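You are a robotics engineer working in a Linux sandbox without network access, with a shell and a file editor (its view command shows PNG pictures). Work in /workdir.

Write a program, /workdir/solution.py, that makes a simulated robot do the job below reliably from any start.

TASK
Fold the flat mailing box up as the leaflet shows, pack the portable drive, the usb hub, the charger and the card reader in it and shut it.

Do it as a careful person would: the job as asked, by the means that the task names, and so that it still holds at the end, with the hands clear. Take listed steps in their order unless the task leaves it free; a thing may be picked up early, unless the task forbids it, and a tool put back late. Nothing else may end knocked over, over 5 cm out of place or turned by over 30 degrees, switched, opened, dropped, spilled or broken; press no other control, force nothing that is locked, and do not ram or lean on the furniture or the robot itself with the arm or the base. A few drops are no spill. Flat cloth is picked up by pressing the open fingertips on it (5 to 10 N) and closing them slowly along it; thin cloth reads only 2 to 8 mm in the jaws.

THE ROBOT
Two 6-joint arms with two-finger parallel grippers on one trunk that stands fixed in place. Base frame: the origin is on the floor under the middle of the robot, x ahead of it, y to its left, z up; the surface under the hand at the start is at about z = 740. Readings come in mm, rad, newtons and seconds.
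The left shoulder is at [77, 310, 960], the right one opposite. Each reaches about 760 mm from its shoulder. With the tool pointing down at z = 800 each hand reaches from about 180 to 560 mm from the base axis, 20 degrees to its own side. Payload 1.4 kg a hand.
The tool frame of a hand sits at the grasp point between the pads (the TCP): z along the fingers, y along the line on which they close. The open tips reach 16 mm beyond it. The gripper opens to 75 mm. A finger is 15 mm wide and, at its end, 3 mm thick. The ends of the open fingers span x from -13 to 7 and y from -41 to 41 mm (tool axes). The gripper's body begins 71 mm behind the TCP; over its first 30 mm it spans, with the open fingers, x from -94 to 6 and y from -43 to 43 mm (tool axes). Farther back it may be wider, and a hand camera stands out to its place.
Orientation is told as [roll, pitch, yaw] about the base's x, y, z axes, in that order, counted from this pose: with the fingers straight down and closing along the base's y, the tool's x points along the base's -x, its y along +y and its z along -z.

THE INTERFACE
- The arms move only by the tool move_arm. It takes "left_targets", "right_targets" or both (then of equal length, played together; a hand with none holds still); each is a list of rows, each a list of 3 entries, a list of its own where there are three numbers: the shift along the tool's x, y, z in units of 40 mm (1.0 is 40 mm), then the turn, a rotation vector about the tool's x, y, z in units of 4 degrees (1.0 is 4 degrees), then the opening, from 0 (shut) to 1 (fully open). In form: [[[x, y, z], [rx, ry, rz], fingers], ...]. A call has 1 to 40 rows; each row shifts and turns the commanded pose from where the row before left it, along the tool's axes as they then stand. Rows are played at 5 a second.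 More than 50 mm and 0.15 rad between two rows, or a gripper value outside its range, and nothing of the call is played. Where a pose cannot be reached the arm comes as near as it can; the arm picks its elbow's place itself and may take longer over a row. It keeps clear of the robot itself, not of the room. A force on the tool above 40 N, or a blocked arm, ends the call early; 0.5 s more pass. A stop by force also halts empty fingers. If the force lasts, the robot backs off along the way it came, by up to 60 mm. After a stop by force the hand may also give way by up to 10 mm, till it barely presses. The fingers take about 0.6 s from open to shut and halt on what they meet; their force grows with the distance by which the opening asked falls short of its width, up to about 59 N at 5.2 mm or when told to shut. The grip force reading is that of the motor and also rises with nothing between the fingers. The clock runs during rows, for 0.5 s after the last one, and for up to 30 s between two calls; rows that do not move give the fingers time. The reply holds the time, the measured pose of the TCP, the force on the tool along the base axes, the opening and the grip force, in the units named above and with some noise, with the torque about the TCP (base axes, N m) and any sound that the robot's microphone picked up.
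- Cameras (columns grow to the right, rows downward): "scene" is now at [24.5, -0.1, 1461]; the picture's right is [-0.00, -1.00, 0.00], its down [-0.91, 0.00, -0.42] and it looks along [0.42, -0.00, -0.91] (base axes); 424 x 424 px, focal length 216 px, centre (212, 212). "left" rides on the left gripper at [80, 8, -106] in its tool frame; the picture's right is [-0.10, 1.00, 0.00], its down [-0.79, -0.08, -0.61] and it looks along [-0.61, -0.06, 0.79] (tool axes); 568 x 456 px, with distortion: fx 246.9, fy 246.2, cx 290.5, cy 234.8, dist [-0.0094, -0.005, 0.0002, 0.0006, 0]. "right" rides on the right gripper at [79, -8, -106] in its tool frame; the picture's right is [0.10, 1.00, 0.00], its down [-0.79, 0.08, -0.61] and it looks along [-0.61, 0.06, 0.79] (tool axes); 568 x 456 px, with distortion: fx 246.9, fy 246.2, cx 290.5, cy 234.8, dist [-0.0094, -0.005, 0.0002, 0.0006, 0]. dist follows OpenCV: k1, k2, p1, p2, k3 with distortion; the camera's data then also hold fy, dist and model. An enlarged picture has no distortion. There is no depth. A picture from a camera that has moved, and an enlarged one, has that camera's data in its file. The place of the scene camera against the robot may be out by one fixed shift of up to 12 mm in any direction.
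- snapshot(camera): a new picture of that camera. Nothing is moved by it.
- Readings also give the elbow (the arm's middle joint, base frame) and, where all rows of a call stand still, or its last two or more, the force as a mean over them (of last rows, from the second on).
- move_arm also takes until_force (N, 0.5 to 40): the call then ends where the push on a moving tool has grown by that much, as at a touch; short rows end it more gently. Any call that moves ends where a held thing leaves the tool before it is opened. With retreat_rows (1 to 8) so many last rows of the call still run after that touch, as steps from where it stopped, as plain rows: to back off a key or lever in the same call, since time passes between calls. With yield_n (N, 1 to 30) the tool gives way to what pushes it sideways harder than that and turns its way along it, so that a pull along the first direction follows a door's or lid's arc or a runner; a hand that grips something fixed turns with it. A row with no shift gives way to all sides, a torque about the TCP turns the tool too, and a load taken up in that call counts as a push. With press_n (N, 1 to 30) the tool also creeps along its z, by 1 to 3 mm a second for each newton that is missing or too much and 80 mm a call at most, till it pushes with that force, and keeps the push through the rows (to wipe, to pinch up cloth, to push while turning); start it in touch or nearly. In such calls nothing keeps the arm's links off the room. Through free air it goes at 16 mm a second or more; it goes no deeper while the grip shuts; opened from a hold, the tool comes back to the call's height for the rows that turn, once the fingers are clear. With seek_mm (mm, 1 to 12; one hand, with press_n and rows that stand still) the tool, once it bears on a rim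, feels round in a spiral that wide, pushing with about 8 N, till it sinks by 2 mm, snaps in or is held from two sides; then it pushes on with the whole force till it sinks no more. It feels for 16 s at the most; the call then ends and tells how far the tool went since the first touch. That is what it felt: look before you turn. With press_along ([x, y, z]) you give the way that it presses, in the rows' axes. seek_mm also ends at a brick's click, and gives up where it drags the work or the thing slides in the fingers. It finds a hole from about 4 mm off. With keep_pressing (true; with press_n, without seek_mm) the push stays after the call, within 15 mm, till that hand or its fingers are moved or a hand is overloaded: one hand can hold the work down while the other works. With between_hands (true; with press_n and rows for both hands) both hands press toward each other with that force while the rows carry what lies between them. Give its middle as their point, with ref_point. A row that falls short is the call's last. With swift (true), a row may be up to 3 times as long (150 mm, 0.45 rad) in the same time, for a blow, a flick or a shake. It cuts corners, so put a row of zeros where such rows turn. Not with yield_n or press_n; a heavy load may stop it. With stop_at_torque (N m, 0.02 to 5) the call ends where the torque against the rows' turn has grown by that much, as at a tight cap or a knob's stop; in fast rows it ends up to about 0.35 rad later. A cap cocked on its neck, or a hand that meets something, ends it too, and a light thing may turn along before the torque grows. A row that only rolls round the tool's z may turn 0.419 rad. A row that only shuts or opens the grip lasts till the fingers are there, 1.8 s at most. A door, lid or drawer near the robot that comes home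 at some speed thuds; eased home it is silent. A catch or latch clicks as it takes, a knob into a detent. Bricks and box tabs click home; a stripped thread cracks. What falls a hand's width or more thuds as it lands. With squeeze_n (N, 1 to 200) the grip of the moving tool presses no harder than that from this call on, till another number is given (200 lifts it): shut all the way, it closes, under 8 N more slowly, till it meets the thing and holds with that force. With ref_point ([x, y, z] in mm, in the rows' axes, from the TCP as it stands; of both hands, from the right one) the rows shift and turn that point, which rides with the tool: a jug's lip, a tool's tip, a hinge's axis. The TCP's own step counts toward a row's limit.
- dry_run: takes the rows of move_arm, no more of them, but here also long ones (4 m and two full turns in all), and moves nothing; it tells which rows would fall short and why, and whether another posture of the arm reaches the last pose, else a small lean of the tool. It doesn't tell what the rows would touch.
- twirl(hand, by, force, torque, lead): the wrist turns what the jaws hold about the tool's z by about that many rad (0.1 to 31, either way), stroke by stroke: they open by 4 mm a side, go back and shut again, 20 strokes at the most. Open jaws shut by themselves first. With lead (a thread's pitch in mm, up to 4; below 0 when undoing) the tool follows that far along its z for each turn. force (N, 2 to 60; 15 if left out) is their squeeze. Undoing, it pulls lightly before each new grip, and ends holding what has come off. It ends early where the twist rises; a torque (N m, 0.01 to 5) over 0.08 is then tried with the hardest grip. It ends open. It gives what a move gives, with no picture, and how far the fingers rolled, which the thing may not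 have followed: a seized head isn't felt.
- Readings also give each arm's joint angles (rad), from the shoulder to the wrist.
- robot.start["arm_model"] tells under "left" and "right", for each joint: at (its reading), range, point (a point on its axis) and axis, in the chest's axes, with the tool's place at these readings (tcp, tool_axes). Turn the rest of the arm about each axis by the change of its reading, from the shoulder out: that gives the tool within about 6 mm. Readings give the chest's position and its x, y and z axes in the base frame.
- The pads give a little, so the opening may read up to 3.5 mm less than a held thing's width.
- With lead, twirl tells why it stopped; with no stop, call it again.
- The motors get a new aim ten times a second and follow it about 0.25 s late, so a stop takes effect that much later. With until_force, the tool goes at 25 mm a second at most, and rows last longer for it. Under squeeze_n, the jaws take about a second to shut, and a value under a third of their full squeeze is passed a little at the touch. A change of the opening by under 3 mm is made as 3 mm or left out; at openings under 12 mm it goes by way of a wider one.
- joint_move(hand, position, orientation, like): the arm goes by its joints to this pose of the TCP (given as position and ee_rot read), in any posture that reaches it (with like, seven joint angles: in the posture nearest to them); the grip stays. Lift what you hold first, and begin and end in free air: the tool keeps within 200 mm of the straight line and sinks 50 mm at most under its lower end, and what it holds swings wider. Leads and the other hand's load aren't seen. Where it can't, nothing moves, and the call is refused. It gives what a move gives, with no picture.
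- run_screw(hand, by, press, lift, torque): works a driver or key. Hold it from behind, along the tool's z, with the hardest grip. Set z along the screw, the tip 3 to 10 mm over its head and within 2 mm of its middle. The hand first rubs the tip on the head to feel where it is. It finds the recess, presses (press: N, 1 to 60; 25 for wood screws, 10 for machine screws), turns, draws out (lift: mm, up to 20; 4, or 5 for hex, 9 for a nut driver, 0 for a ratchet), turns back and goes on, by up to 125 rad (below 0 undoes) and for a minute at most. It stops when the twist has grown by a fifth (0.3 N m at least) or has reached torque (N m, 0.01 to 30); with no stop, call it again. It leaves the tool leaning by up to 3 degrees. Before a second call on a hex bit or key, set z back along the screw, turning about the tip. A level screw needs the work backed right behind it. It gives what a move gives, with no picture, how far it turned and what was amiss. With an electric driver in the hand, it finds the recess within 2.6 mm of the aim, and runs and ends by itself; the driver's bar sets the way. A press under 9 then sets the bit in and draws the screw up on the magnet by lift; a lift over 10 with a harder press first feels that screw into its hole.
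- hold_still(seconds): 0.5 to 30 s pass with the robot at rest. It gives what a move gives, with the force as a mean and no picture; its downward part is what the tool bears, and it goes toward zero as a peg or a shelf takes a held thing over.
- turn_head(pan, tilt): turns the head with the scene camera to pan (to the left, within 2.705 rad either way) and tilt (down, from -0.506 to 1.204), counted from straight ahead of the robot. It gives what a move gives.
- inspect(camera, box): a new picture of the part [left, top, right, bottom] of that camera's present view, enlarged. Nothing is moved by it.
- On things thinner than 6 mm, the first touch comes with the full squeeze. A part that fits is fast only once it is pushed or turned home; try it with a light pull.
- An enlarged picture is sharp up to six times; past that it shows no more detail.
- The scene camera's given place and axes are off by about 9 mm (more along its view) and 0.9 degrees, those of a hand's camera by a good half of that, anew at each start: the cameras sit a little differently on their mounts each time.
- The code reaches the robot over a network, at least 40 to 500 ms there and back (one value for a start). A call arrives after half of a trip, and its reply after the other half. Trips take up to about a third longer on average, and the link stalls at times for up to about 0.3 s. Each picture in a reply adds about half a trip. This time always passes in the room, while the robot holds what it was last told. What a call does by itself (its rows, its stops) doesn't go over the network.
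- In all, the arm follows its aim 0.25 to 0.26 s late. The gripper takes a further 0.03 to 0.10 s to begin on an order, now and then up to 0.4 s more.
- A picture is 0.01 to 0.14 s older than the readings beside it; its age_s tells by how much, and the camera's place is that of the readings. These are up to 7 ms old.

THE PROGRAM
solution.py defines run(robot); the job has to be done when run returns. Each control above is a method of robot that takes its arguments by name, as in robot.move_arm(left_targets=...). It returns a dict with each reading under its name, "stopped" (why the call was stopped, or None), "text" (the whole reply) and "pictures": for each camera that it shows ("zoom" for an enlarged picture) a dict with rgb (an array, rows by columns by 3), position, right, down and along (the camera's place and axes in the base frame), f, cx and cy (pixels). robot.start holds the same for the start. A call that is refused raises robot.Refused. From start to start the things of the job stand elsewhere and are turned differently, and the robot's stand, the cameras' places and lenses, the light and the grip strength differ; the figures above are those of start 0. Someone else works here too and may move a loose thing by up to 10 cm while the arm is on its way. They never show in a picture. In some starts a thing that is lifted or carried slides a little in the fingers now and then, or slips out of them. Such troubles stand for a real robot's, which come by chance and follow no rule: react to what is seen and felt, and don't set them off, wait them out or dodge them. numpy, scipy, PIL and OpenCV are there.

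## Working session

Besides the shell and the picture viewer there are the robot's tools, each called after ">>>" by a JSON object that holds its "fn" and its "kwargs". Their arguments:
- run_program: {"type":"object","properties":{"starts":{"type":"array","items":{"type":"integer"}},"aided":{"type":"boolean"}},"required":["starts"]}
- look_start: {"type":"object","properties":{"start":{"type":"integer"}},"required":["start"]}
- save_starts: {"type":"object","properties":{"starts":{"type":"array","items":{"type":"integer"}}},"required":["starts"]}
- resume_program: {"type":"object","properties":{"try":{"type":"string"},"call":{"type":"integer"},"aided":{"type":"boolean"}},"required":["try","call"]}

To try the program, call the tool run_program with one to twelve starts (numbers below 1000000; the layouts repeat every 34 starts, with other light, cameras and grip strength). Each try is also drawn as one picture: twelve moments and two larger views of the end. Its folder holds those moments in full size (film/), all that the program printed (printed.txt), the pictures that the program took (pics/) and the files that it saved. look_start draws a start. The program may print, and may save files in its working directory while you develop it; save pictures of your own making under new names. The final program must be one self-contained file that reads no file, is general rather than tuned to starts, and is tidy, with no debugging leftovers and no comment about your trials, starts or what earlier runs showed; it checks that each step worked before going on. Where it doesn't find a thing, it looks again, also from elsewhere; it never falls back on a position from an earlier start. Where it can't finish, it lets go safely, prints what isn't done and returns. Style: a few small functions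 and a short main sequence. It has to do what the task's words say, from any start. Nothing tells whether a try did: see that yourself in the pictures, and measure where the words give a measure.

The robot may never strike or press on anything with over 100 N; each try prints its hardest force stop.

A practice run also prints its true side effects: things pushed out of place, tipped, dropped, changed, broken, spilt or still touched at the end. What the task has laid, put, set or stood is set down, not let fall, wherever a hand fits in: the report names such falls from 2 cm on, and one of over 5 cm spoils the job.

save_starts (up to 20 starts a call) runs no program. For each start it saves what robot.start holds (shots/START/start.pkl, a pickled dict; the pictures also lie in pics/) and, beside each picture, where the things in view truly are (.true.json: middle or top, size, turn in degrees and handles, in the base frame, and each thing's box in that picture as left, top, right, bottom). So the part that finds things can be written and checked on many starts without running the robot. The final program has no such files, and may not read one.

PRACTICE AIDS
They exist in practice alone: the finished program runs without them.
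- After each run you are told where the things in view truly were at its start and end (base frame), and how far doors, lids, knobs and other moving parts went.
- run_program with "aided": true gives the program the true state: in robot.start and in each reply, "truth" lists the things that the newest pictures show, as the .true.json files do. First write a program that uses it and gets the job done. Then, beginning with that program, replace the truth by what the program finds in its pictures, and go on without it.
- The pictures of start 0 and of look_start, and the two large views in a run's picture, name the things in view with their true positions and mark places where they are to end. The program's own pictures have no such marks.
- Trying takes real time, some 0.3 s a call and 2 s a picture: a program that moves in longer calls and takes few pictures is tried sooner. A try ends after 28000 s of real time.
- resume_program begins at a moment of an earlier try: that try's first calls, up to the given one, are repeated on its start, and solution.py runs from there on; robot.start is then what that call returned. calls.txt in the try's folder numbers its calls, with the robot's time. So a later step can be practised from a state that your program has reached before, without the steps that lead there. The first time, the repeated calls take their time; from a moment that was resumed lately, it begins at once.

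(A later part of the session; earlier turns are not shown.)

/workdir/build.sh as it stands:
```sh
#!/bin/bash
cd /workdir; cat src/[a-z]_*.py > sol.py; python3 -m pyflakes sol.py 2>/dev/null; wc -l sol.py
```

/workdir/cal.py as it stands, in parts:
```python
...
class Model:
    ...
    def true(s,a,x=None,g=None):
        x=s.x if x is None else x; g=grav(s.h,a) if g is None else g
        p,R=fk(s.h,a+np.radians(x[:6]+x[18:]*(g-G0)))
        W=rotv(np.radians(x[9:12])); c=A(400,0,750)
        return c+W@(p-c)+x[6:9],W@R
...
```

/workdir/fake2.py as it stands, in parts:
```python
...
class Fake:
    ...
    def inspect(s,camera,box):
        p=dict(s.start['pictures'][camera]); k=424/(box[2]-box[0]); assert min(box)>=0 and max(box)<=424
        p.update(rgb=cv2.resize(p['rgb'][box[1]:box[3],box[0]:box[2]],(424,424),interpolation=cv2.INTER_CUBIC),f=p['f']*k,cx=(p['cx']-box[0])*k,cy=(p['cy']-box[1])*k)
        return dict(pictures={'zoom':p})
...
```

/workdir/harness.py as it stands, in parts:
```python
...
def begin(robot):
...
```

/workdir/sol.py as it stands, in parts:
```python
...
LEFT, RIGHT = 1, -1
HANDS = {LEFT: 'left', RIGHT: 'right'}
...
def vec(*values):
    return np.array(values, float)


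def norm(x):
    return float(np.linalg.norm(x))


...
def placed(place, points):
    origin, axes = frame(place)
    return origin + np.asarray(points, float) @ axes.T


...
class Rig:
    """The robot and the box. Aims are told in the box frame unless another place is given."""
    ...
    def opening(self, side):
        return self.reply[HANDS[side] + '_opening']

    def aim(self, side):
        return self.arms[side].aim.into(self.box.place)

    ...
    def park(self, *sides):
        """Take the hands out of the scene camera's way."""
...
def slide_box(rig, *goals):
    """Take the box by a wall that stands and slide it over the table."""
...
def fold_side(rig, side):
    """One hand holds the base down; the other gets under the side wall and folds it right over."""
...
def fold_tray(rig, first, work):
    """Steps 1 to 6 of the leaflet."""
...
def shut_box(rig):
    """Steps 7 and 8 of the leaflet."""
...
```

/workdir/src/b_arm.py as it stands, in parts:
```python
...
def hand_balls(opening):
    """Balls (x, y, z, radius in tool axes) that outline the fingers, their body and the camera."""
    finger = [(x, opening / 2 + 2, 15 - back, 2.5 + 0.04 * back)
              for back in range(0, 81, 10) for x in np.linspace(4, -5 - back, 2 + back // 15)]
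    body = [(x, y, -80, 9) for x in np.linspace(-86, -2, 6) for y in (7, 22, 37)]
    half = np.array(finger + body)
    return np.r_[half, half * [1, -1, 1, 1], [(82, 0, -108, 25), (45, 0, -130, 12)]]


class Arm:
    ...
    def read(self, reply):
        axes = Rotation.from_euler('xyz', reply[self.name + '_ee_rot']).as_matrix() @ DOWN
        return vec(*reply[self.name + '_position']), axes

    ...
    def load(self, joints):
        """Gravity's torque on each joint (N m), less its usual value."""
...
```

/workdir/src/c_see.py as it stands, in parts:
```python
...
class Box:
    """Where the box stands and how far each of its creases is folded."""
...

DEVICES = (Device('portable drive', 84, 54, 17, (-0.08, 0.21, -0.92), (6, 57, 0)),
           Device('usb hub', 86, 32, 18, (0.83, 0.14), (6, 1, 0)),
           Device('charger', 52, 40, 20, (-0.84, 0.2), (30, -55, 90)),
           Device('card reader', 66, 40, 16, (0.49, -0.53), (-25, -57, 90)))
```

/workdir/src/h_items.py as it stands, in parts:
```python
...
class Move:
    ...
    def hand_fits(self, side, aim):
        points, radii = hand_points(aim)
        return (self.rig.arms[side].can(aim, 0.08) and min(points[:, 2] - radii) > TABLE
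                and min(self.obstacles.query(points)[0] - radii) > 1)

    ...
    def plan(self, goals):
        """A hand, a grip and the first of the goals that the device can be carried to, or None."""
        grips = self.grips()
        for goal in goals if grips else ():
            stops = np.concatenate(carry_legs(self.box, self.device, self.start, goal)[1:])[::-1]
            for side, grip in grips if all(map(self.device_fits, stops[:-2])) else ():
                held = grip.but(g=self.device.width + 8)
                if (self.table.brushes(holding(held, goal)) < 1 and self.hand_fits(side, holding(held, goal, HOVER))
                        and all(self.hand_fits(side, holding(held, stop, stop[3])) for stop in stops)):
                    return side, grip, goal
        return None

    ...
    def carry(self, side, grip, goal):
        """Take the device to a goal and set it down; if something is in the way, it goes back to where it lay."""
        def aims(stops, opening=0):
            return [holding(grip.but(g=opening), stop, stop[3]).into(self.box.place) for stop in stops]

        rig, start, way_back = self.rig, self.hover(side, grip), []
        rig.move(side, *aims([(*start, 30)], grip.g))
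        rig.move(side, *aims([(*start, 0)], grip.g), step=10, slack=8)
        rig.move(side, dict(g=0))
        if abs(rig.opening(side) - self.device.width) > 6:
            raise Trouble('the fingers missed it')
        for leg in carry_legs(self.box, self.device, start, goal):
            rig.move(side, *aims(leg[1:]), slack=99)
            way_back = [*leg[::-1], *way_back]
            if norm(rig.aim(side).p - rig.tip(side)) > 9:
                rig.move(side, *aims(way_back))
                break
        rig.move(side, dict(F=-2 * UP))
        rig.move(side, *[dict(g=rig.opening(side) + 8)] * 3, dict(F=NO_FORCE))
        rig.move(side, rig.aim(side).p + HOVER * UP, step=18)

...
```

View /workdir/runs/076_start0/film.png

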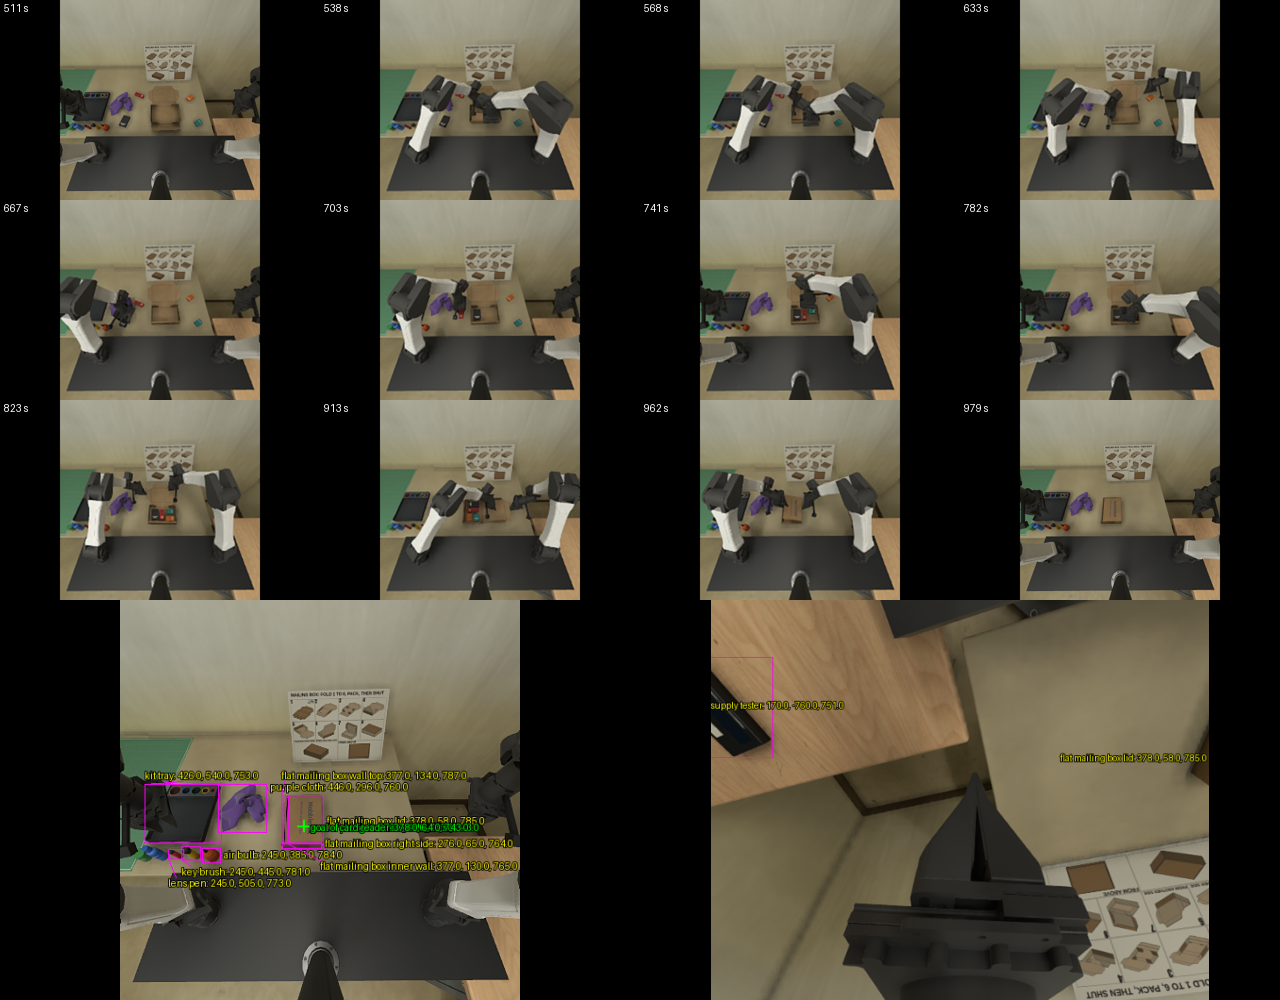

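```bash
cd /workdir; nproc; stat -c '%y %n' runs/075_start*/over.pkl | sort | cut -c12-19,36-; python3 - <<'E'
s=open('/workdir/src/b_arm.py').read()
s=s.replace("opening / 2 + 2, 15 - back, 2.5 + 0.04 * back","opening / 2 + 1.5 + 0.1 * back, 15 - back, 2.5 + 0.1 * back")
open('/workdir/src/b_arm.py','w').write(s)
s=open('/workdir/src/c_see.py').read()
s=s.replace("(6, 57, 0)","(6, 54, 0)").replace("(6, 1, 0)","(6, -1, 0)").replace("(30, -55, 90)","(33, -55, 90)").replace("(-25, -57, 90)","(-22, -58, 90)")
open('/workdir/src/c_see.py','w').write(s)
s=open('/workdir/src/h_items.py').read()
s=s.replace("self.device.width + 8","self.device.width + 5").replace("rig.opening(side) + 8","rig.opening(side) + 7").replace("- radii) > 1)","- radii) > 0)")
open('/workdir/src/h_items.py','w').write(s)
E
./build.sh; python3 evalplan.py | cut -c1-220 > tmp/plan.txt & 
cat > dry.py <<'E'
"""offline: run the steps with ideal arms and no vision; prints reach trouble and small gaps"""
from harness import *
import harness,fake2,json
def quiet(rig,*u): rig.park()
Rig.look=quiet; DRY.append(1); sol.clear_way=lambda *a:None
class F(fake2.Fake):
    def move_arm(s,**k):
        r=super().move_arm(**k)
        for h in('left','right'):
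            if r[h+'_opening']<0.1 and any(f.function in('grip_wall','squeeze_double_wall','roll_front') for f in inspect.stack(0)): r[h+'_opening']=3
        r['text']='heard: click, click' if k.get('squeeze_n')==12 else 't:'; return r
Rig.tip=lambda rig,side: rig.aim(side).p
def make(place,cal=0):
    rig=begin(F(0)); rig.box=Box(place); return rig
if __name__=='__main__':
    VERBOSE[0]=0
    if sys.argv[1]=='first':
      for n in range(20):
        t=[t for t in json.load(open(f'shots/{n}/pics/000_scene.true.json'))['things'] if t['name']=='flat mailing box'][0]
        rig=make(vec(*t['centre'][:2],t['yaw']+90)); rig.park()
        first=min(HANDS,key=lambda side:norm(placed(rig.box.place,147*side*V)-rig.arms[side].base)); print('--',n,rig.box.place,first)
        try:
            fold_side(rig,first); rig.park(); p=rig.box.place
            for y in (-50,25): rig.box.place=p; slide_box(rig,vec(np.clip(p[0],351,372),y,0)); rig.park()
        except Trouble as e: print('TROUBLE',e,[(f.name,f.lineno) for f in traceback.extract_tb(e.__traceback__)][1:4])
    else:
      for a in sys.argv[1:]:
        w=vec(*eval(a)); rig=make(w); print('--',w); rig.park()
        try: fold_tray(rig,RIGHT,w); shut_box(rig)
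        except GiveUp as e: print('GIVEUP',e)
E
python3 dry.py first > tmp/d1.txt 2>&1 & python3 dry.py 341,-60,3 384,-60,-3 384,35,3 341,35,-3 372,25,0 > tmp/d2.txt 2>&1; wait; cat tmp/plan.txt; cut -c1-150 tmp/d1.txt | head -60;  cut -c1-110 tmp/d2.txt | head -70
```

```text
2
19:23:24 runs/075_start15/over.pkl
19:23:24 runs/075_start3/over.pkl
19:23:24 runs/075_start14/over.pkl
19:23:25 runs/075_start2/over.pkl
19:23:57 runs/075_start17/over.pkl
19:24:02 runs/075_start4/over.pkl
19:24:03 runs/075_start18/over.pkl
19:24:05 runs/075_start7/over.pkl
19:24:45 runs/075_start9/over.pkl
19:24:46 runs/075_start1/over.pkl
19:24:52 runs/075_start12/over.pkl
19:24:54 runs/075_start10/over.pkl
1711 sol.py
1 left [372.  25.] ||; driL p0 off0 t-81; hubL p0 off0 t81; chaR p0 off0 t98; reaR p10 off0 t-36   7s
2 right [372. -50.] DRAW; hubL p30 s-74 ->512,173 t0; chaR p20 ->528,-334 t0; ||; driL p0 off0 t48; hubL p10 b0.8 off0 t-87; chaR p0 off0 t-21; reaR p0 off0 t16   9s
3 left [351.   0.] ||; driL p0 off0 t86; hubL p20 b0.1 off0 t33; chaR p0 off0 t45; reaR p20 off0 t87   5s
4 right [372. -50.] hubL p30 ->372,242 t0; ||; driL p0 off0 t44; hubL p10 b0.8 off0 t-48; chaR p0 off0 t69; reaR p0 off0 t146   6s
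7 right [372. -50.] driL p0 ->348,206 t0; DRAW; hubL p40 s85 ->521,136 t0; ||; driL p0 off0 t54; hubL p10 b2.1 off0 t-66; chaR p0 off0 t6; reaR p0 off0 t123   6s
9 right [372.   0.] ||; driL p0 b1.1 off0 t8; hubL p20 off0 t-15; chaR p0 off0 t21; reaR p0 off0 t18   4s
10 right [351. -50.] driL p0 ->264,158 t0; DRAW; hubL p0 s-79 ->214,91 t0; DRAW; hubL p0 s-39 ->229,65 t0; hubL p0 ->240,266 t0; ||; driL p0 off0 t68; hubL p10 b0.2 off0 t-87; chaR p10 off0 t120; reaR p0 off0 t29   9s
12 left [356. -25.] hubL p10 ->408,206 t0; DRAW; reaR p30 s85 ->493,-211 t0; reaR p0 ->468,-226 t0; ||; driL p0 b1.0 off0 t-74; hubL p0 off0 t-10; chaR p0 off0 t112; reaR p10 off0 t-4   8s
14 right [372. -50.] DRAW; hubL p46 s-65 ->571,170 t0; DRAW; reaR p46 s23 ->605,-273 t0; reaR p20 ->528,-286 t0; ||; driL p0 off0 t36; hubL p20 b0.3 off0 t82; chaR p0 off0 t-4; reaR p0 off0 t62   8s
15 right [351.   0.] ||; driL p0 off0 t14; hubL p0 off0 t-11; chaR p0 off0 t126; reaR p0 off0 t-4   4s
17 left [372.  25.] chaR p0 ->384,-214 t0; ||; driL p0 off0 t-3; hubL p30 off0 t-8; chaR p0 off0 t0; reaR p10 off0 t111   5s
18 left [372.  25.] reaR p0 ->516,-202 t0; ||; driL p0 off0 t-15; hubL p10 off0 t-22; chaR p0 off0 t-29; reaR p0 off0 t16   5s
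-- 0 [350. -32.   0.] -1
-- 1 [379.  31.  -3.] 1
-- 2 [ 443. -112.    8.] -1
-- 3 [348.   3.  24.] 1
-- 4 [389. -38. -12.] -1
-- 5 [388. -51.  -8.] -1
-- 6 [384. -73.  14.] 1
-- 7 [ 451. -150.    5.] -1
-- 8 [381. -24.   7.] 1
-- 9 [419.  22. -30.] -1
-- 10 [ 342. -123.   27.] -1
-- 11 [454.   2. -26.] -1
-- 12 [356. -35.  25.] 1
-- 13 [476. -56. -23.] -1
-- 14 [426. -61. -14.] -1
-- 15 [317.  21. -13.] -1
-- 16 [451. -26.  26.] 1
-- 17 [449.  10.   4.] 1
-- 18 [451.  35.  20.] 1
-- 19 [327. -24.   0.] -1
-- [341. -60.   3.]
127 roll_front:1224 l[22 110 80] lag[0 0 0] F[-1 0 0] o3.0  GAP16
128 reach_over:949  GAP29
132 roll_front:1228 r[-72 -70 7] lag[0 0 0] F[0 1 0] o3.0   heard: click, click
-- [384. -60.  -3.]
127 roll_front:1224 l[22 110 80] lag[0 0 0] F[0 0 0] o3.0  GAP15
128 reach_over:949  GAP29
130 hold_down:956 l[-67 70 50] lag[0 0 0] F[0 0 0] o3.0  GAP28
132 roll_front:1228 r[-71 -70 7] lag[0 0 0] F[0 1 0] o3.0   heard: click, click
134 roll_front:1229 r[-71 -70 7] lag[0 0 0] F[0 1 0] o3.0 l[-67 90 90] lag[0 0 0] F[0 0 0] o3.0  GAP29
-- [384.  35.   3.]
127 roll_front:1224 l[22 110 80] lag[0 0 0] F[-1 0 0] o3.0  GAP15
128 reach_over:949  GAP28
130 hold_down:956 l[-67 70 50] lag[0 0 0] F[-1 0 0] o3.0  GAP28
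132 roll_front:1228 r[-72 -70 7] lag[0 0 0] F[0 1 0] o3.0   heard: click, click
134 roll_front:1229 r[-72 -70 7] lag[0 0 0] F[0 1 0] o3.0 l[-67 90 90] lag[0 0 0] F[-1 0 0] o3.0  GAP29
folding the back wall up: a hand cannot reach
folding the back wall up: a hand cannot reach
folding the back wall up: a hand cannot reach
folding the back wall up: a hand cannot reach
GIVEUP folding the back wall up
-- [341.  35.  -3.]
127 roll_front:1224 l[22 110 80] lag[0 0 0] F[0 0 0] o3.0  GAP15
128 reach_over:949  GAP29
130 hold_down:956 l[-67 70 50] lag[0 0 0] F[0 0 0] o3.0  GAP29
132 roll_front:1228 r[-71 -70 7] lag[0 0 0] F[0 1 0] o3.0   heard: click, click
134 roll_front:1229 r[-71 -70 7] lag[0 0 0] F[0 1 0] o3.0 l[-67 90 90] lag[0 0 0] F[0 0 0] o3.0  GAP30
-- [372.  25.   0.]
127 roll_front:1224 l[22 110 80] lag[0 0 0] F[0 0 0] o3.0  GAP15
128 reach_over:949  GAP29
130 hold_down:956 l[-67 70 50] lag[0 0 0] F[0 0 0] o3.0  GAP29
132 roll_front:1228 r[-72 -70 7] lag[0 0 0] F[0 1 0] o3.0   heard: click, click
134 roll_front:1229 r[-72 -70 7] lag[0 0 0] F[0 1 0] o3.0 l[-67 90 90] lag[0 0 0] F[0 0 0] o3.0  GAP29
```

```bash
cd /workdir && ls && ls src && wc -l src/* && cat build.sh && cat solution.py && cat harness.py
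```

```text
__pycache__
build.sh
cal.py
cal0.pkl
cal9.pkl
coll.py
dev.py
dry.py
evalfit.py
evalitems.py
evalplan.py
ex.py
fake.py
fake2.py
harness.py
last.sh
lay.py
lib.py
mont.py
pics
pr.sh
runs
shots
showfit.py
sol.py
solution.py
src
start0
steps.py
t1.py
t10.py
t11.py
t2.py
t3.py
t4.py
t5.py
t6.py
t7.py
t8.py
t9.py
tmp
tv.py
vis.py
a_base.py
b_arm.py
c_see.py
d_rig.py
e_calibrate.py
f_hold.py
g_tray.py
h_items.py
i_lid.py
j_main.py
  139 src/a_base.py
  152 src/b_arm.py
  302 src/c_see.py
  158 src/d_rig.py
  181 src/e_calibrate.py
   88 src/f_hold.py
  242 src/g_tray.py
  240 src/h_items.py
  143 src/i_lid.py
   66 src/j_main.py
 1711 total
#!/bin/bash
cd /workdir; cat src/[a-z]_*.py > sol.py; python3 -m pyflakes sol.py 2>/dev/null; wc -l sol.py
import sys; sys.path.insert(0,'/workdir')
from harness import *
FROM[0]='071'
def plan(rig):
    rig.box.folds|=TRAY
    rig.look('back','lid')
    table=Table(rig)
    attempt(rig,'draw',Move(rig,table,DEVICES[1]).draw)
    pack(rig)
    shut_box(rig)
def run(robot): drive(robot,plan)
"""development only: wraps sol.py with printing and saved states"""
import sys,pickle,copy,time,glob,traceback,inspect
sys.path.insert(0,'/workdir')
import numpy as np, sol, coll
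from sol import *
np.set_printoptions(precision=1,suppress=True,linewidth=200)
N={'front wall':'front','wall top':'top','inner wall':'inner','back wall':'back','lid':'lid','lid flap':'tuck'}
for s,n in HANDS.items(): N.update({f'{n} side':('side',s),f'{n} front ear':('front ear',s),f'{n} back ear':('back ear',s),f'{n} lid wing':('wing',s)})
SHORT={v:''.join(w[0] for w in k.split()).upper() for k,v in N.items()}
FROM=['']; DRY=[]; STATES={}; LOOKS=[]; VERBOSE=[1]; OUT=[]; LAST={}
def truth_of(r):
    T={t['name'].replace('flat mailing box ',''):t for t in r.get('truth',[])}
    folds={N[n]:t['now'] for n,t in T.items() if n in N and 'now' in t}; t=T.get('flat mailing box')
    return folds,(None if t is None else vec(t['centre'][0],t['centre'][1],(t['yaw']+270)%360-180)),T
def changes(r):
    folds,place,T=truth_of(r); out=[f'{SHORT[k]}={v:.0f}' for k,v in folds.items() if abs(LAST.get(k,0)-v)>1.5]
    LAST.update({k:v for k,v in folds.items() if abs(LAST.get(k,0)-v)>1.5})
    if place is not None and (norm(place-LAST.get('place',0))>1.5 or T['flat mailing box']['tilt']):
        LAST['place']=place; out.append(f"@{place[0]:.0f},{place[1]:.0f},{place[2]:.0f}"+(f" tilt{T['flat mailing box']['tilt']}" if T['flat mailing box']['tilt'] else ''))
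    for n in ('portable drive','usb hub','charger','card reader'):
        if n in T:
            p=vec(*T[n]['centre'],T[n]['yaw'])
            if norm(p-LAST.get(n,0))>2.5: LAST[n]=p; out.append(f"{n.split()[-1][:3]}:{p[0]:.0f},{p[1]:.0f},{p[2]-740:.0f},y{p[3]:.0f}"+(f",t{T[n]['tilt']}" if T[n]['tilt'] else ''))
    return ' '.join(out)
def caller():
    fr=[f for f in inspect.stack(0) if f.filename.endswith(('sol.py','solution.py')) and f.function not in('play','move','move_both','swing','swing_joints','<lambda>','<dictcomp>','<listcomp>')]
    return f'{fr[0].function}:{fr[0].lineno}' if fr else '?'
class Spy:
    def __init__(s,robot): s.robot=robot; s.n=0; s.last=robot.start; s.Refused=robot.Refused; s.start=robot.start
    def __getattr__(s,name):
        def call(**k):
            r=getattr(s.robot,name)(**k); s.n+=1; s.last=s.last|r; return r
        return call
_play=Rig.play
def way_gap(rig,poses):
    P={h:[e for _,e in rig.arms[h].rows(poses[h])] if h in poses else [rig.arms[h].told] for h in HANDS}
    if min(norm(a[0]-b[0]) for a in P[LEFT] for b in P[RIGHT])>330: return 99
    return min(coll.gap(*[rig.arms[h].joints(*P[h][min(i,len(P[h])-1)][:2]) for h in HANDS]) for i in range(max(map(len,P.values()))))
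def play(rig,poses,**k):
    wg=way_gap(rig,poses) if DRY else 99
    try: _play(rig,poses,**k)
    except Trouble as e: print('   TROUBLE in play:',e); raise
    finally:
        r=rig.reply; who=caller(); gap=min(wg,coll.gap(rig.joints(LEFT),rig.joints(RIGHT)))
        extra=[l for l in r['text'].split('\n') if not l.startswith(('left_','right_','t:','chest','head','stops so far')) and 'joints allow' not in l]
        free=who.startswith(('park','calibrate')) or inspect.stack(0)[1].function=='swing_joints'
        ch=changes(r)
        if VERBOSE[0] and not free or extra or gap<30 or ch and VERBOSE[0]:
            s=f'{rig.robot.n} {who}'
            for h in ([] if free else poses):
                F=frame(rig.box.place)[1].T@r[HANDS[h]+'_wrist_force']
                s+=f" {HANDS[h][0]}{np.round(rig.tip(h)).astype(int)} lag{np.round(rig.aim(h).p-rig.tip(h)).astype(int)} F{np.round(F).astype(int)}"+(f' o{rig.opening(h):.1f}' if rig.opening(h)>0.5 else '')
            print(' '.join(s.split()).replace('[ ','['),ch,f'GAP{gap:.0f}' if gap<35 else '',*extra)
Rig.play=play
def keep(rig):
    STATES[round(rig.robot.last['t'],1)]=copy.deepcopy({k:v for k,v in rig.__dict__.items() if k not in('robot','reply','scene')}|{'cam':rig.scene.camera,'pic':{k:v for k,v in rig.scene.picture.items()}})
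_fit=Box.fit
def fit(box,view,unknown=(),moved=False):
    prior=copy.deepcopy(box); t=time.time(); q=_fit(box,view,unknown,moved); r=RIG[0].robot.last
    folds,place,T=truth_of(r); LOOKS.append(dict(pic=view.picture,camera=view.camera,prior=prior,unknown=unknown,moved=moved,folds=folds,place=place,T=T))
    print(f"{RIG[0].robot.n} t{r['t']:.0f} LOOK q{q:.2f} {box.place} true-{'' if place is None else place-box.place}",' '.join(f"{SHORT[k]}={box.folds[k]:.0f}({folds.get(k,np.nan):.0f})" for k in unknown),f'{time.time()-t:.1f}s')
    return q
Box.fit=fit
_look=Rig.look
def look(rig,*a,**k):
    v=_look(rig,*a,**k); keep(rig); return v
Rig.look=look
RIG=[None]
def begin(robot):
    rig=RIG[0]=Rig.__new__(Rig); spy=Spy(robot); t=round(robot.start['t'],1)
    if t<1: rig.__init__(spy); return rig
    for f in sorted(glob.glob(f'/workdir/runs/{FROM[0]}*/rigs.pkl'))[::-1]:
        S=pickle.load(open(f,'rb'))
        for k,st in sorted(S.items(),key=lambda x:abs(x[0]-t)):
            if abs(k-t)<2.5 and all(norm(st['arms'][h].told[0]-vec(*robot.start[HANDS[h]+'_position']))<25 for h in HANDS):
                print('state from',f,k); rig.__dict__.update(st); rig.robot=spy; rig.reply=robot.start; rig.scene=View(st['pic']); rig.scene.camera=st['cam']; return rig
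    raise RuntimeError('no state')
def drive(robot,plan):
    import io,contextlib
    buf=io.StringIO()
    with contextlib.redirect_stdout(buf): drive_(robot,plan)
    open('trace.txt','w').write(buf.getvalue())
    print('\n'.join(l[:200] for l in buf.getvalue().split('\n') if l and (not l[0].isdigit() or 'heard' in l or 'leant' in l)))
def drive_(robot,plan):
    rig=begin(robot); t0=time.time()
    try: plan(rig)
    except Exception as e: print('ENDED',repr(e),[(f.name,f.lineno) for f in traceback.extract_tb(e.__traceback__)][1:])
    finally:
        print(f"end t={rig.robot.last['t']:.0f} calls={rig.robot.n} real={time.time()-t0:.0f} cpu={time.process_time():.0f}")
        pickle.dump(STATES,open('rigs.pkl','wb')); pickle.dump(LOOKS,open('looks.pkl','wb')); pickle.dump(FINDS,open('finds.pkl','wb'))
_find=Device.find; FINDS=[]
def find(d,view,near=None):
    p,q=_find(d,view,near); rig=RIG[0]; folds,place,T=truth_of(rig.robot.last); e=''
    if place is not None: LAST['off']=place-rig.box.place
    if d.name in T and 'off' in LAST:
        t=T[d.name]; e=p+LAST['off']-vec(*t['centre'][:2],t['yaw']+90); e[2]=(e[2]+90)%180-90; e=np.round(e).astype(int)
    if near is not None: FINDS.append((d.name,view.picture,view.camera,near,p,q))
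    if near is not None or q<0.62: print(f"{rig.robot.n} {'HOVER' if near is not None else 'WEAK'} {d.name} q{q:.2f} {p} d{'' if near is None else p-near} err{e}")
    return p,q
Device.find=find
```

```bash
cd /workdir && cat src/a_base.py src/b_arm.py
```

```text
"""Fold the flat mailing box as the leaflet shows, pack the four devices in it and shut it.

Lengths are in mm, forces in N and angles in degrees (joint angles in rad). The box frame has its
origin on the table under the middle of the base panel, u towards the lid, v to the left and z up.
A hand, and the side of the box that it works on, is named by the sign of v.
"""
import itertools
from contextlib import suppress
from dataclasses import dataclass, field, replace
from functools import cached_property, lru_cache

import cv2
import numpy as np
from scipy.ndimage import convolve1d, map_coordinates, maximum_filter1d, minimum_filter1d
from scipy.optimize import least_squares
from scipy.spatial import cKDTree
from scipy.spatial.transform import Rotation

LEFT, RIGHT = 1, -1
HANDS = {LEFT: 'left', RIGHT: 'right'}
TABLE = 740.0
CARD = 2.6
U, V, UP = np.eye(3)
DOWN = np.diag([-1.0, 1.0, -1.0])
TIP = np.array([0.0, 0.0, 16.0])
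NO_FORCE = np.zeros(3)


class Trouble(Exception):
    """A step did not go as planned; the hands let go and the robot looks again."""


class GiveUp(Exception):
    """A step cannot be done; the message names it."""


# ------------------------------------------------------------------------------------ geometry

def vec(*values):
    return np.array(values, float)


def norm(x):
    return float(np.linalg.norm(x))


def cos_sin(angle):
    return np.cos(np.radians(angle)), np.sin(np.radians(angle))


def rot(axis, angle=1.0):
    """Rotation by the rotation vector axis * angle."""
    return cv2.Rodrigues(np.radians(np.asarray(axis, float) * angle))[0]


def turn_between(first, second):
    """Rotation vector from one set of axes to another, told in the first."""
    return np.degrees(Rotation.from_matrix(first.T @ second).as_rotvec())


def frame(place):
    """Origin and axes of a thing that stands on the table at (x, y, yaw)."""
    return vec(place[0], place[1], TABLE), rot(UP, place[2])


def placed(place, points):
    origin, axes = frame(place)
    return origin + np.asarray(points, float) @ axes.T


def seen_from(place, points):
    origin, axes = frame(place)
    return (points - origin) @ axes


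def tool(lean=0, pitch=0, yaw=0):
    """Axes of a hand that points down, its wrist leant towards +v and pitched towards +u."""
    return rot(U, -lean) @ rot(UP, yaw) @ rot(V, pitch) @ DOWN


def climb(score, start, steps, halvings):
    """Maximise a score one number at a time, with steps that shrink."""
    best, top = np.array(start, float), score(start)
    for scale in 0.5 ** np.arange(halvings + 1):
        for _ in range(8):
            before = top
            for step in np.r_[np.diag(steps), -np.diag(steps)] * scale:
                while (value := score(best + step)) > top:
                    best, top = best + step, value
            if top == before:
                break
    return best, top


@dataclass
class Aim:
    """Where the point `at` of a hand is to be, with what axes, opening and force on the work."""
    p: np.ndarray
    R: np.ndarray
    g: float = 0.0
    F: np.ndarray = field(default_factory=NO_FORCE.copy)
    at: np.ndarray = field(default_factory=TIP.copy)

    def __post_init__(self):
        self.p, self.F, self.at = vec(*self.p), vec(*self.F), vec(*self.at)

    def but(self, **changes):
        if 'at' in changes and 'p' not in changes:
            changes['p'] = self.p + self.R @ (vec(*changes['at']) - self.at)
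        return replace(self, **changes)

    def shifted(self, shift):
        return self.but(p=self.p + shift)

    def out_of(self, place):
        """The same aim in the base frame, if it is told in the frame of a place."""
        axes = frame(place)[1]
        return self.but(p=placed(place, self.p), R=axes @ self.R, F=axes @ self.F)

    def into(self, place):
        axes = frame(place)[1]
        return self.but(p=seen_from(place, self.p), R=axes.T @ self.R, F=axes.T @ self.F)


def interpolate(start, goals, step=30, turn=6, force_step=2.5):
    """Aims in small steps through goals; a goal is an aim, a dict of changes or a point."""
    way = [start]
    for goal in goals:
        if not isinstance(goal, Aim):
            goal = way[-1].but(**goal) if isinstance(goal, dict) else way[-1].but(p=goal)
        last = way[-1].but(at=goal.at)
        shift, spin, more = goal.p - last.p, turn_between(last.R, goal.R), goal.F - last.F
        size = max(norm(shift) / step, norm(spin) / turn, norm(more) / force_step)
        count = max(1, int(np.ceil(size - 1e-6)))
        way += [goal.but(p=last.p + shift * k, R=last.R @ rot(spin, k), F=last.F + more * k)
                for k in np.arange(1, count + 1) / count]
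    return way[1:]


# ------------------------------------------------------------------------------------ the arms

LOW = vec(-2.5, -1.536, 0.45, -1.536, -1.536, -2.059)
HIGH = vec(2.5, 2.059, 3.054, 1.536, 1.536, 2.059)
STIFFNESS = vec(80, 80, 80, 10, 10, 10) * 1000
FRICTION = np.radians([0.25, 0.7, 0.5, 0.35, 0.35, 0.3])
LINKS = (((20, 0, 0), V, 0), ((0, 0, 264), V, -90), ((245, 0, 60), V, -90),
         ((0, 0, -74), U, 0), ((0, 0, 0), UP, 0))
WRIST = vec(-44, 0, -166.3)
SHOULDER_PLATE = (168, 850)
# Likely size of an arm's errors: joint zeros, base shift and turn, camera shift and turn, sag.
ERROR_SIZE = np.r_[2, 2, 2, 6, 6, 6, 30, 30, 30, 1, 1, 1, 5, 5, 6, 0.8, 0.8, 0.8,
                   0.01, 0.15, 0.3, 1, 1, 1]


@lru_cache(maxsize=64)
def hand_balls(opening):
    """Balls (x, y, z, radius in tool axes) that outline the fingers, their body and the camera."""
    finger = [(x, opening / 2 + 1.5 + 0.1 * back, 15 - back, 2.5 + 0.1 * back)
              for back in range(0, 81, 10) for x in np.linspace(4, -5 - back, 2 + back // 15)]
    body = [(x, y, -80, 9) for x in np.linspace(-86, -2, 6) for y in (7, 22, 37)]
    half = np.array(finger + body)
    return np.r_[half, half * [1, -1, 1, 1], [(82, 0, -108, 25), (45, 0, -130, 12)]]


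class Arm:
    """Kinematics of one arm, the errors of its readings, and what it was last told."""

    def __init__(self, side, start):
        self.side, self.name = side, HANDS[side]
        self.base = vec(*start['chest position']) + vec(60, 300 * side, 0)
        self.errors = np.zeros(len(ERROR_SIZE))
        self.mount = View(start['pictures'][self.name]).pose_in(*self.read(start))
        self.take_up(start, start[self.name + '_opening'])

    def read(self, reply):
        axes = Rotation.from_euler('xyz', reply[self.name + '_ee_rot']).as_matrix() @ DOWN
        return vec(*reply[self.name + '_position']), axes

    def take_up(self, reply, opening):
        """Go on from the measured pose."""
        self.told = (*self.read(reply), min(opening, 75))
        self.rest_at(self.joints(*self.read(reply)))

    def rest_at(self, joints):
        p, axes = self.true_pose(joints)
        self.aim = Aim(p + axes @ TIP, axes, self.told[2])
        self.last, self.drag = joints, np.zeros(6)

    def chain(self, joints):
        """Tool place, tool axes, joint points and joint axes."""
        p, turned = self.base, rot(UP, np.degrees(joints[0]))
        points, axes = [p], [UP]
        for (offset, axis, zero), angle in zip(LINKS, np.degrees(joints[1:])):
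            p = p + turned @ offset
            points.append(p)
            axes.append(turned @ axis)
            turned = turned @ rot(axis, angle + zero)
        return p + turned @ WRIST, turned @ DOWN, np.array(points), np.array(axes)

    def joints(self, p, axes):
        """Joint angles for a tool pose; beyond reach the elbow comes out past its end."""
        wrist = p - axes @ DOWN @ WRIST - self.base
        swing = np.arctan2(wrist[1], wrist[0])
        hand = rot(UP, -np.degrees(swing)) @ axes @ DOWN
        pitch = np.arctan2(hand[0, 2], hand[2, 2])
        x, z = np.hypot(*wrist[:2]) - 20 + 74 * np.sin(pitch), wrist[2] + 74 * np.cos(pitch)
        upper, fore = 264, np.hypot(245, 60)
        bend = np.arccos(np.clip((x * x + z * z - upper ** 2 - fore ** 2) / (2 * upper * fore), -1, 1))
        lift = np.arctan2(x, z) - np.arctan2(fore * np.sin(bend), upper + fore * np.cos(bend))
        elbow = bend + np.arctan2(60, 245)
        return vec(swing, lift, elbow, pitch - lift - elbow + np.pi,
                   np.arcsin(np.clip(-hand[1, 2], -1, 1)), np.arctan2(hand[1, 0], hand[1, 1]))

    def load(self, joints):
        """Gravity's torque on each joint (N m), less its usual value."""
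        p, hand, points, axes = self.chain(joints)
        middles = [*(points[1:4] + points[2:5]) / 2, points[4] + 10 * hand[:, 2],
                   p + hand @ vec(-30, 0, -95)]
        levers = np.array(middles)[:, None] - points
        torques = (axes[:, 0] * levers[..., 1] - axes[:, 1] * levers[..., 0]) * np.tri(5, 6, 1)
        return -9.81e-3 * vec(1.4, 1.0, 0.45, 0.4, 0.75) @ torques - vec(0, 10, 5, 0, 0, 0)

    def true_pose(self, joints, errors=None, load=None):
        """Where the tool really is when the motors read these angles."""
        errors = self.errors if errors is None else errors
        load = self.load(joints) if load is None else load
        p, axes = self.chain(joints + np.radians(errors[:6] + errors[18:] * load))[:2]
        middle, skew = vec(400, 0, TABLE), rot(errors[9:12])
        return middle + skew @ (p - middle) + errors[6:9], skew @ axes

    def true_mount(self, errors=None):
        errors = self.errors if errors is None else errors
        return self.mount[0] + errors[12:15], rot(errors[15:18]) @ self.mount[1]

    def true_camera(self, joints, errors=None, load=None):
        (p, axes), (at, looks) = self.true_pose(joints, errors, load), self.true_mount(errors)
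        return p + axes @ at, axes @ looks

    def solve(self, aim):
        """Motor angles that put the hand at an aim, and how far beyond them its force lies."""
        middle, skew = vec(400, 0, TABLE), rot(self.errors[9:12])
        p = middle + skew.T @ (aim.p - aim.R @ aim.at - middle - self.errors[6:9])
        true = self.joints(p, skew.T @ aim.R)
        joints = true - np.radians(self.errors[:6] + self.errors[18:] * self.load(true))
        p, hand, points, axes = self.chain(joints)
        give = np.cross(axes, p + hand @ aim.at - points) @ aim.F / STIFFNESS
        room = min(np.min([joints - LOW, HIGH - joints, joints + give - LOW, HIGH - joints - give]),
                   true[2] - LOW[2])
        return joints, give, room

    def can(self, aim, spare=0.06):
        """Whether the joints reach an aim with the hand clear of the robot's shoulder plate."""
        joints, _, room = self.solve(aim)
        if room < spare:
            return False
        (p, axes), balls = self.chain(joints)[:2], hand_balls(aim.g)
        x, _, z = (p + balls[:, :3] @ axes.T).T
        return not np.any((x - balls[:, 3] < SHOULDER_PLATE[0]) & (z - balls[:, 3] < SHOULDER_PLATE[1]))

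    def commands(self, way):
        """Poses to tell for a row of aims, making up for the joints' softness and friction."""
        solved = [self.solve(aim) for aim in way]
        if min(room for _, _, room in solved) < 0.02:
            raise Trouble(f'the {self.name} hand cannot reach')
        poses = []
        for aim, (joints, give, _) in zip(way, solved):
            self.drag = np.clip(self.drag + 4 * (joints - self.last), -FRICTION, FRICTION)
            self.last, self.aim = joints, aim
            poses.append((*self.chain(joints + give + self.drag)[:2], aim.g))
        return poses

    def swing(self, joints, opening):
        """Poses to tell for going straight by the joints."""
        start = self.joints(*self.told[:2])
        travel = norm(self.chain(joints)[0] - self.told[0])
        count = int(max(np.abs(joints - start).max() / 0.08, travel / 38)) + 1
        return [(*self.chain(start + (joints - start) * (k + 1) / count)[:2], opening)
                for k in range(count)]

    def rows(self, poses):
        """Rows of move_arm through poses, each with the pose that it ends in."""
        rows, (p, axes, _) = [], self.told
        for goal, goal_axes, opening in poses:
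            for aim in interpolate(Aim(p, axes), [Aim(goal, goal_axes)], step=48, turn=8.4):
                row = [(axes.T @ (aim.p - p) / 40).tolist(), (turn_between(axes, aim.R) / 4).tolist(),
                       float(np.clip(opening / 75, 0, 1))]
                p, axes = aim.p, aim.R
                rows.append((row, (p, axes, opening)))
        return rows
```

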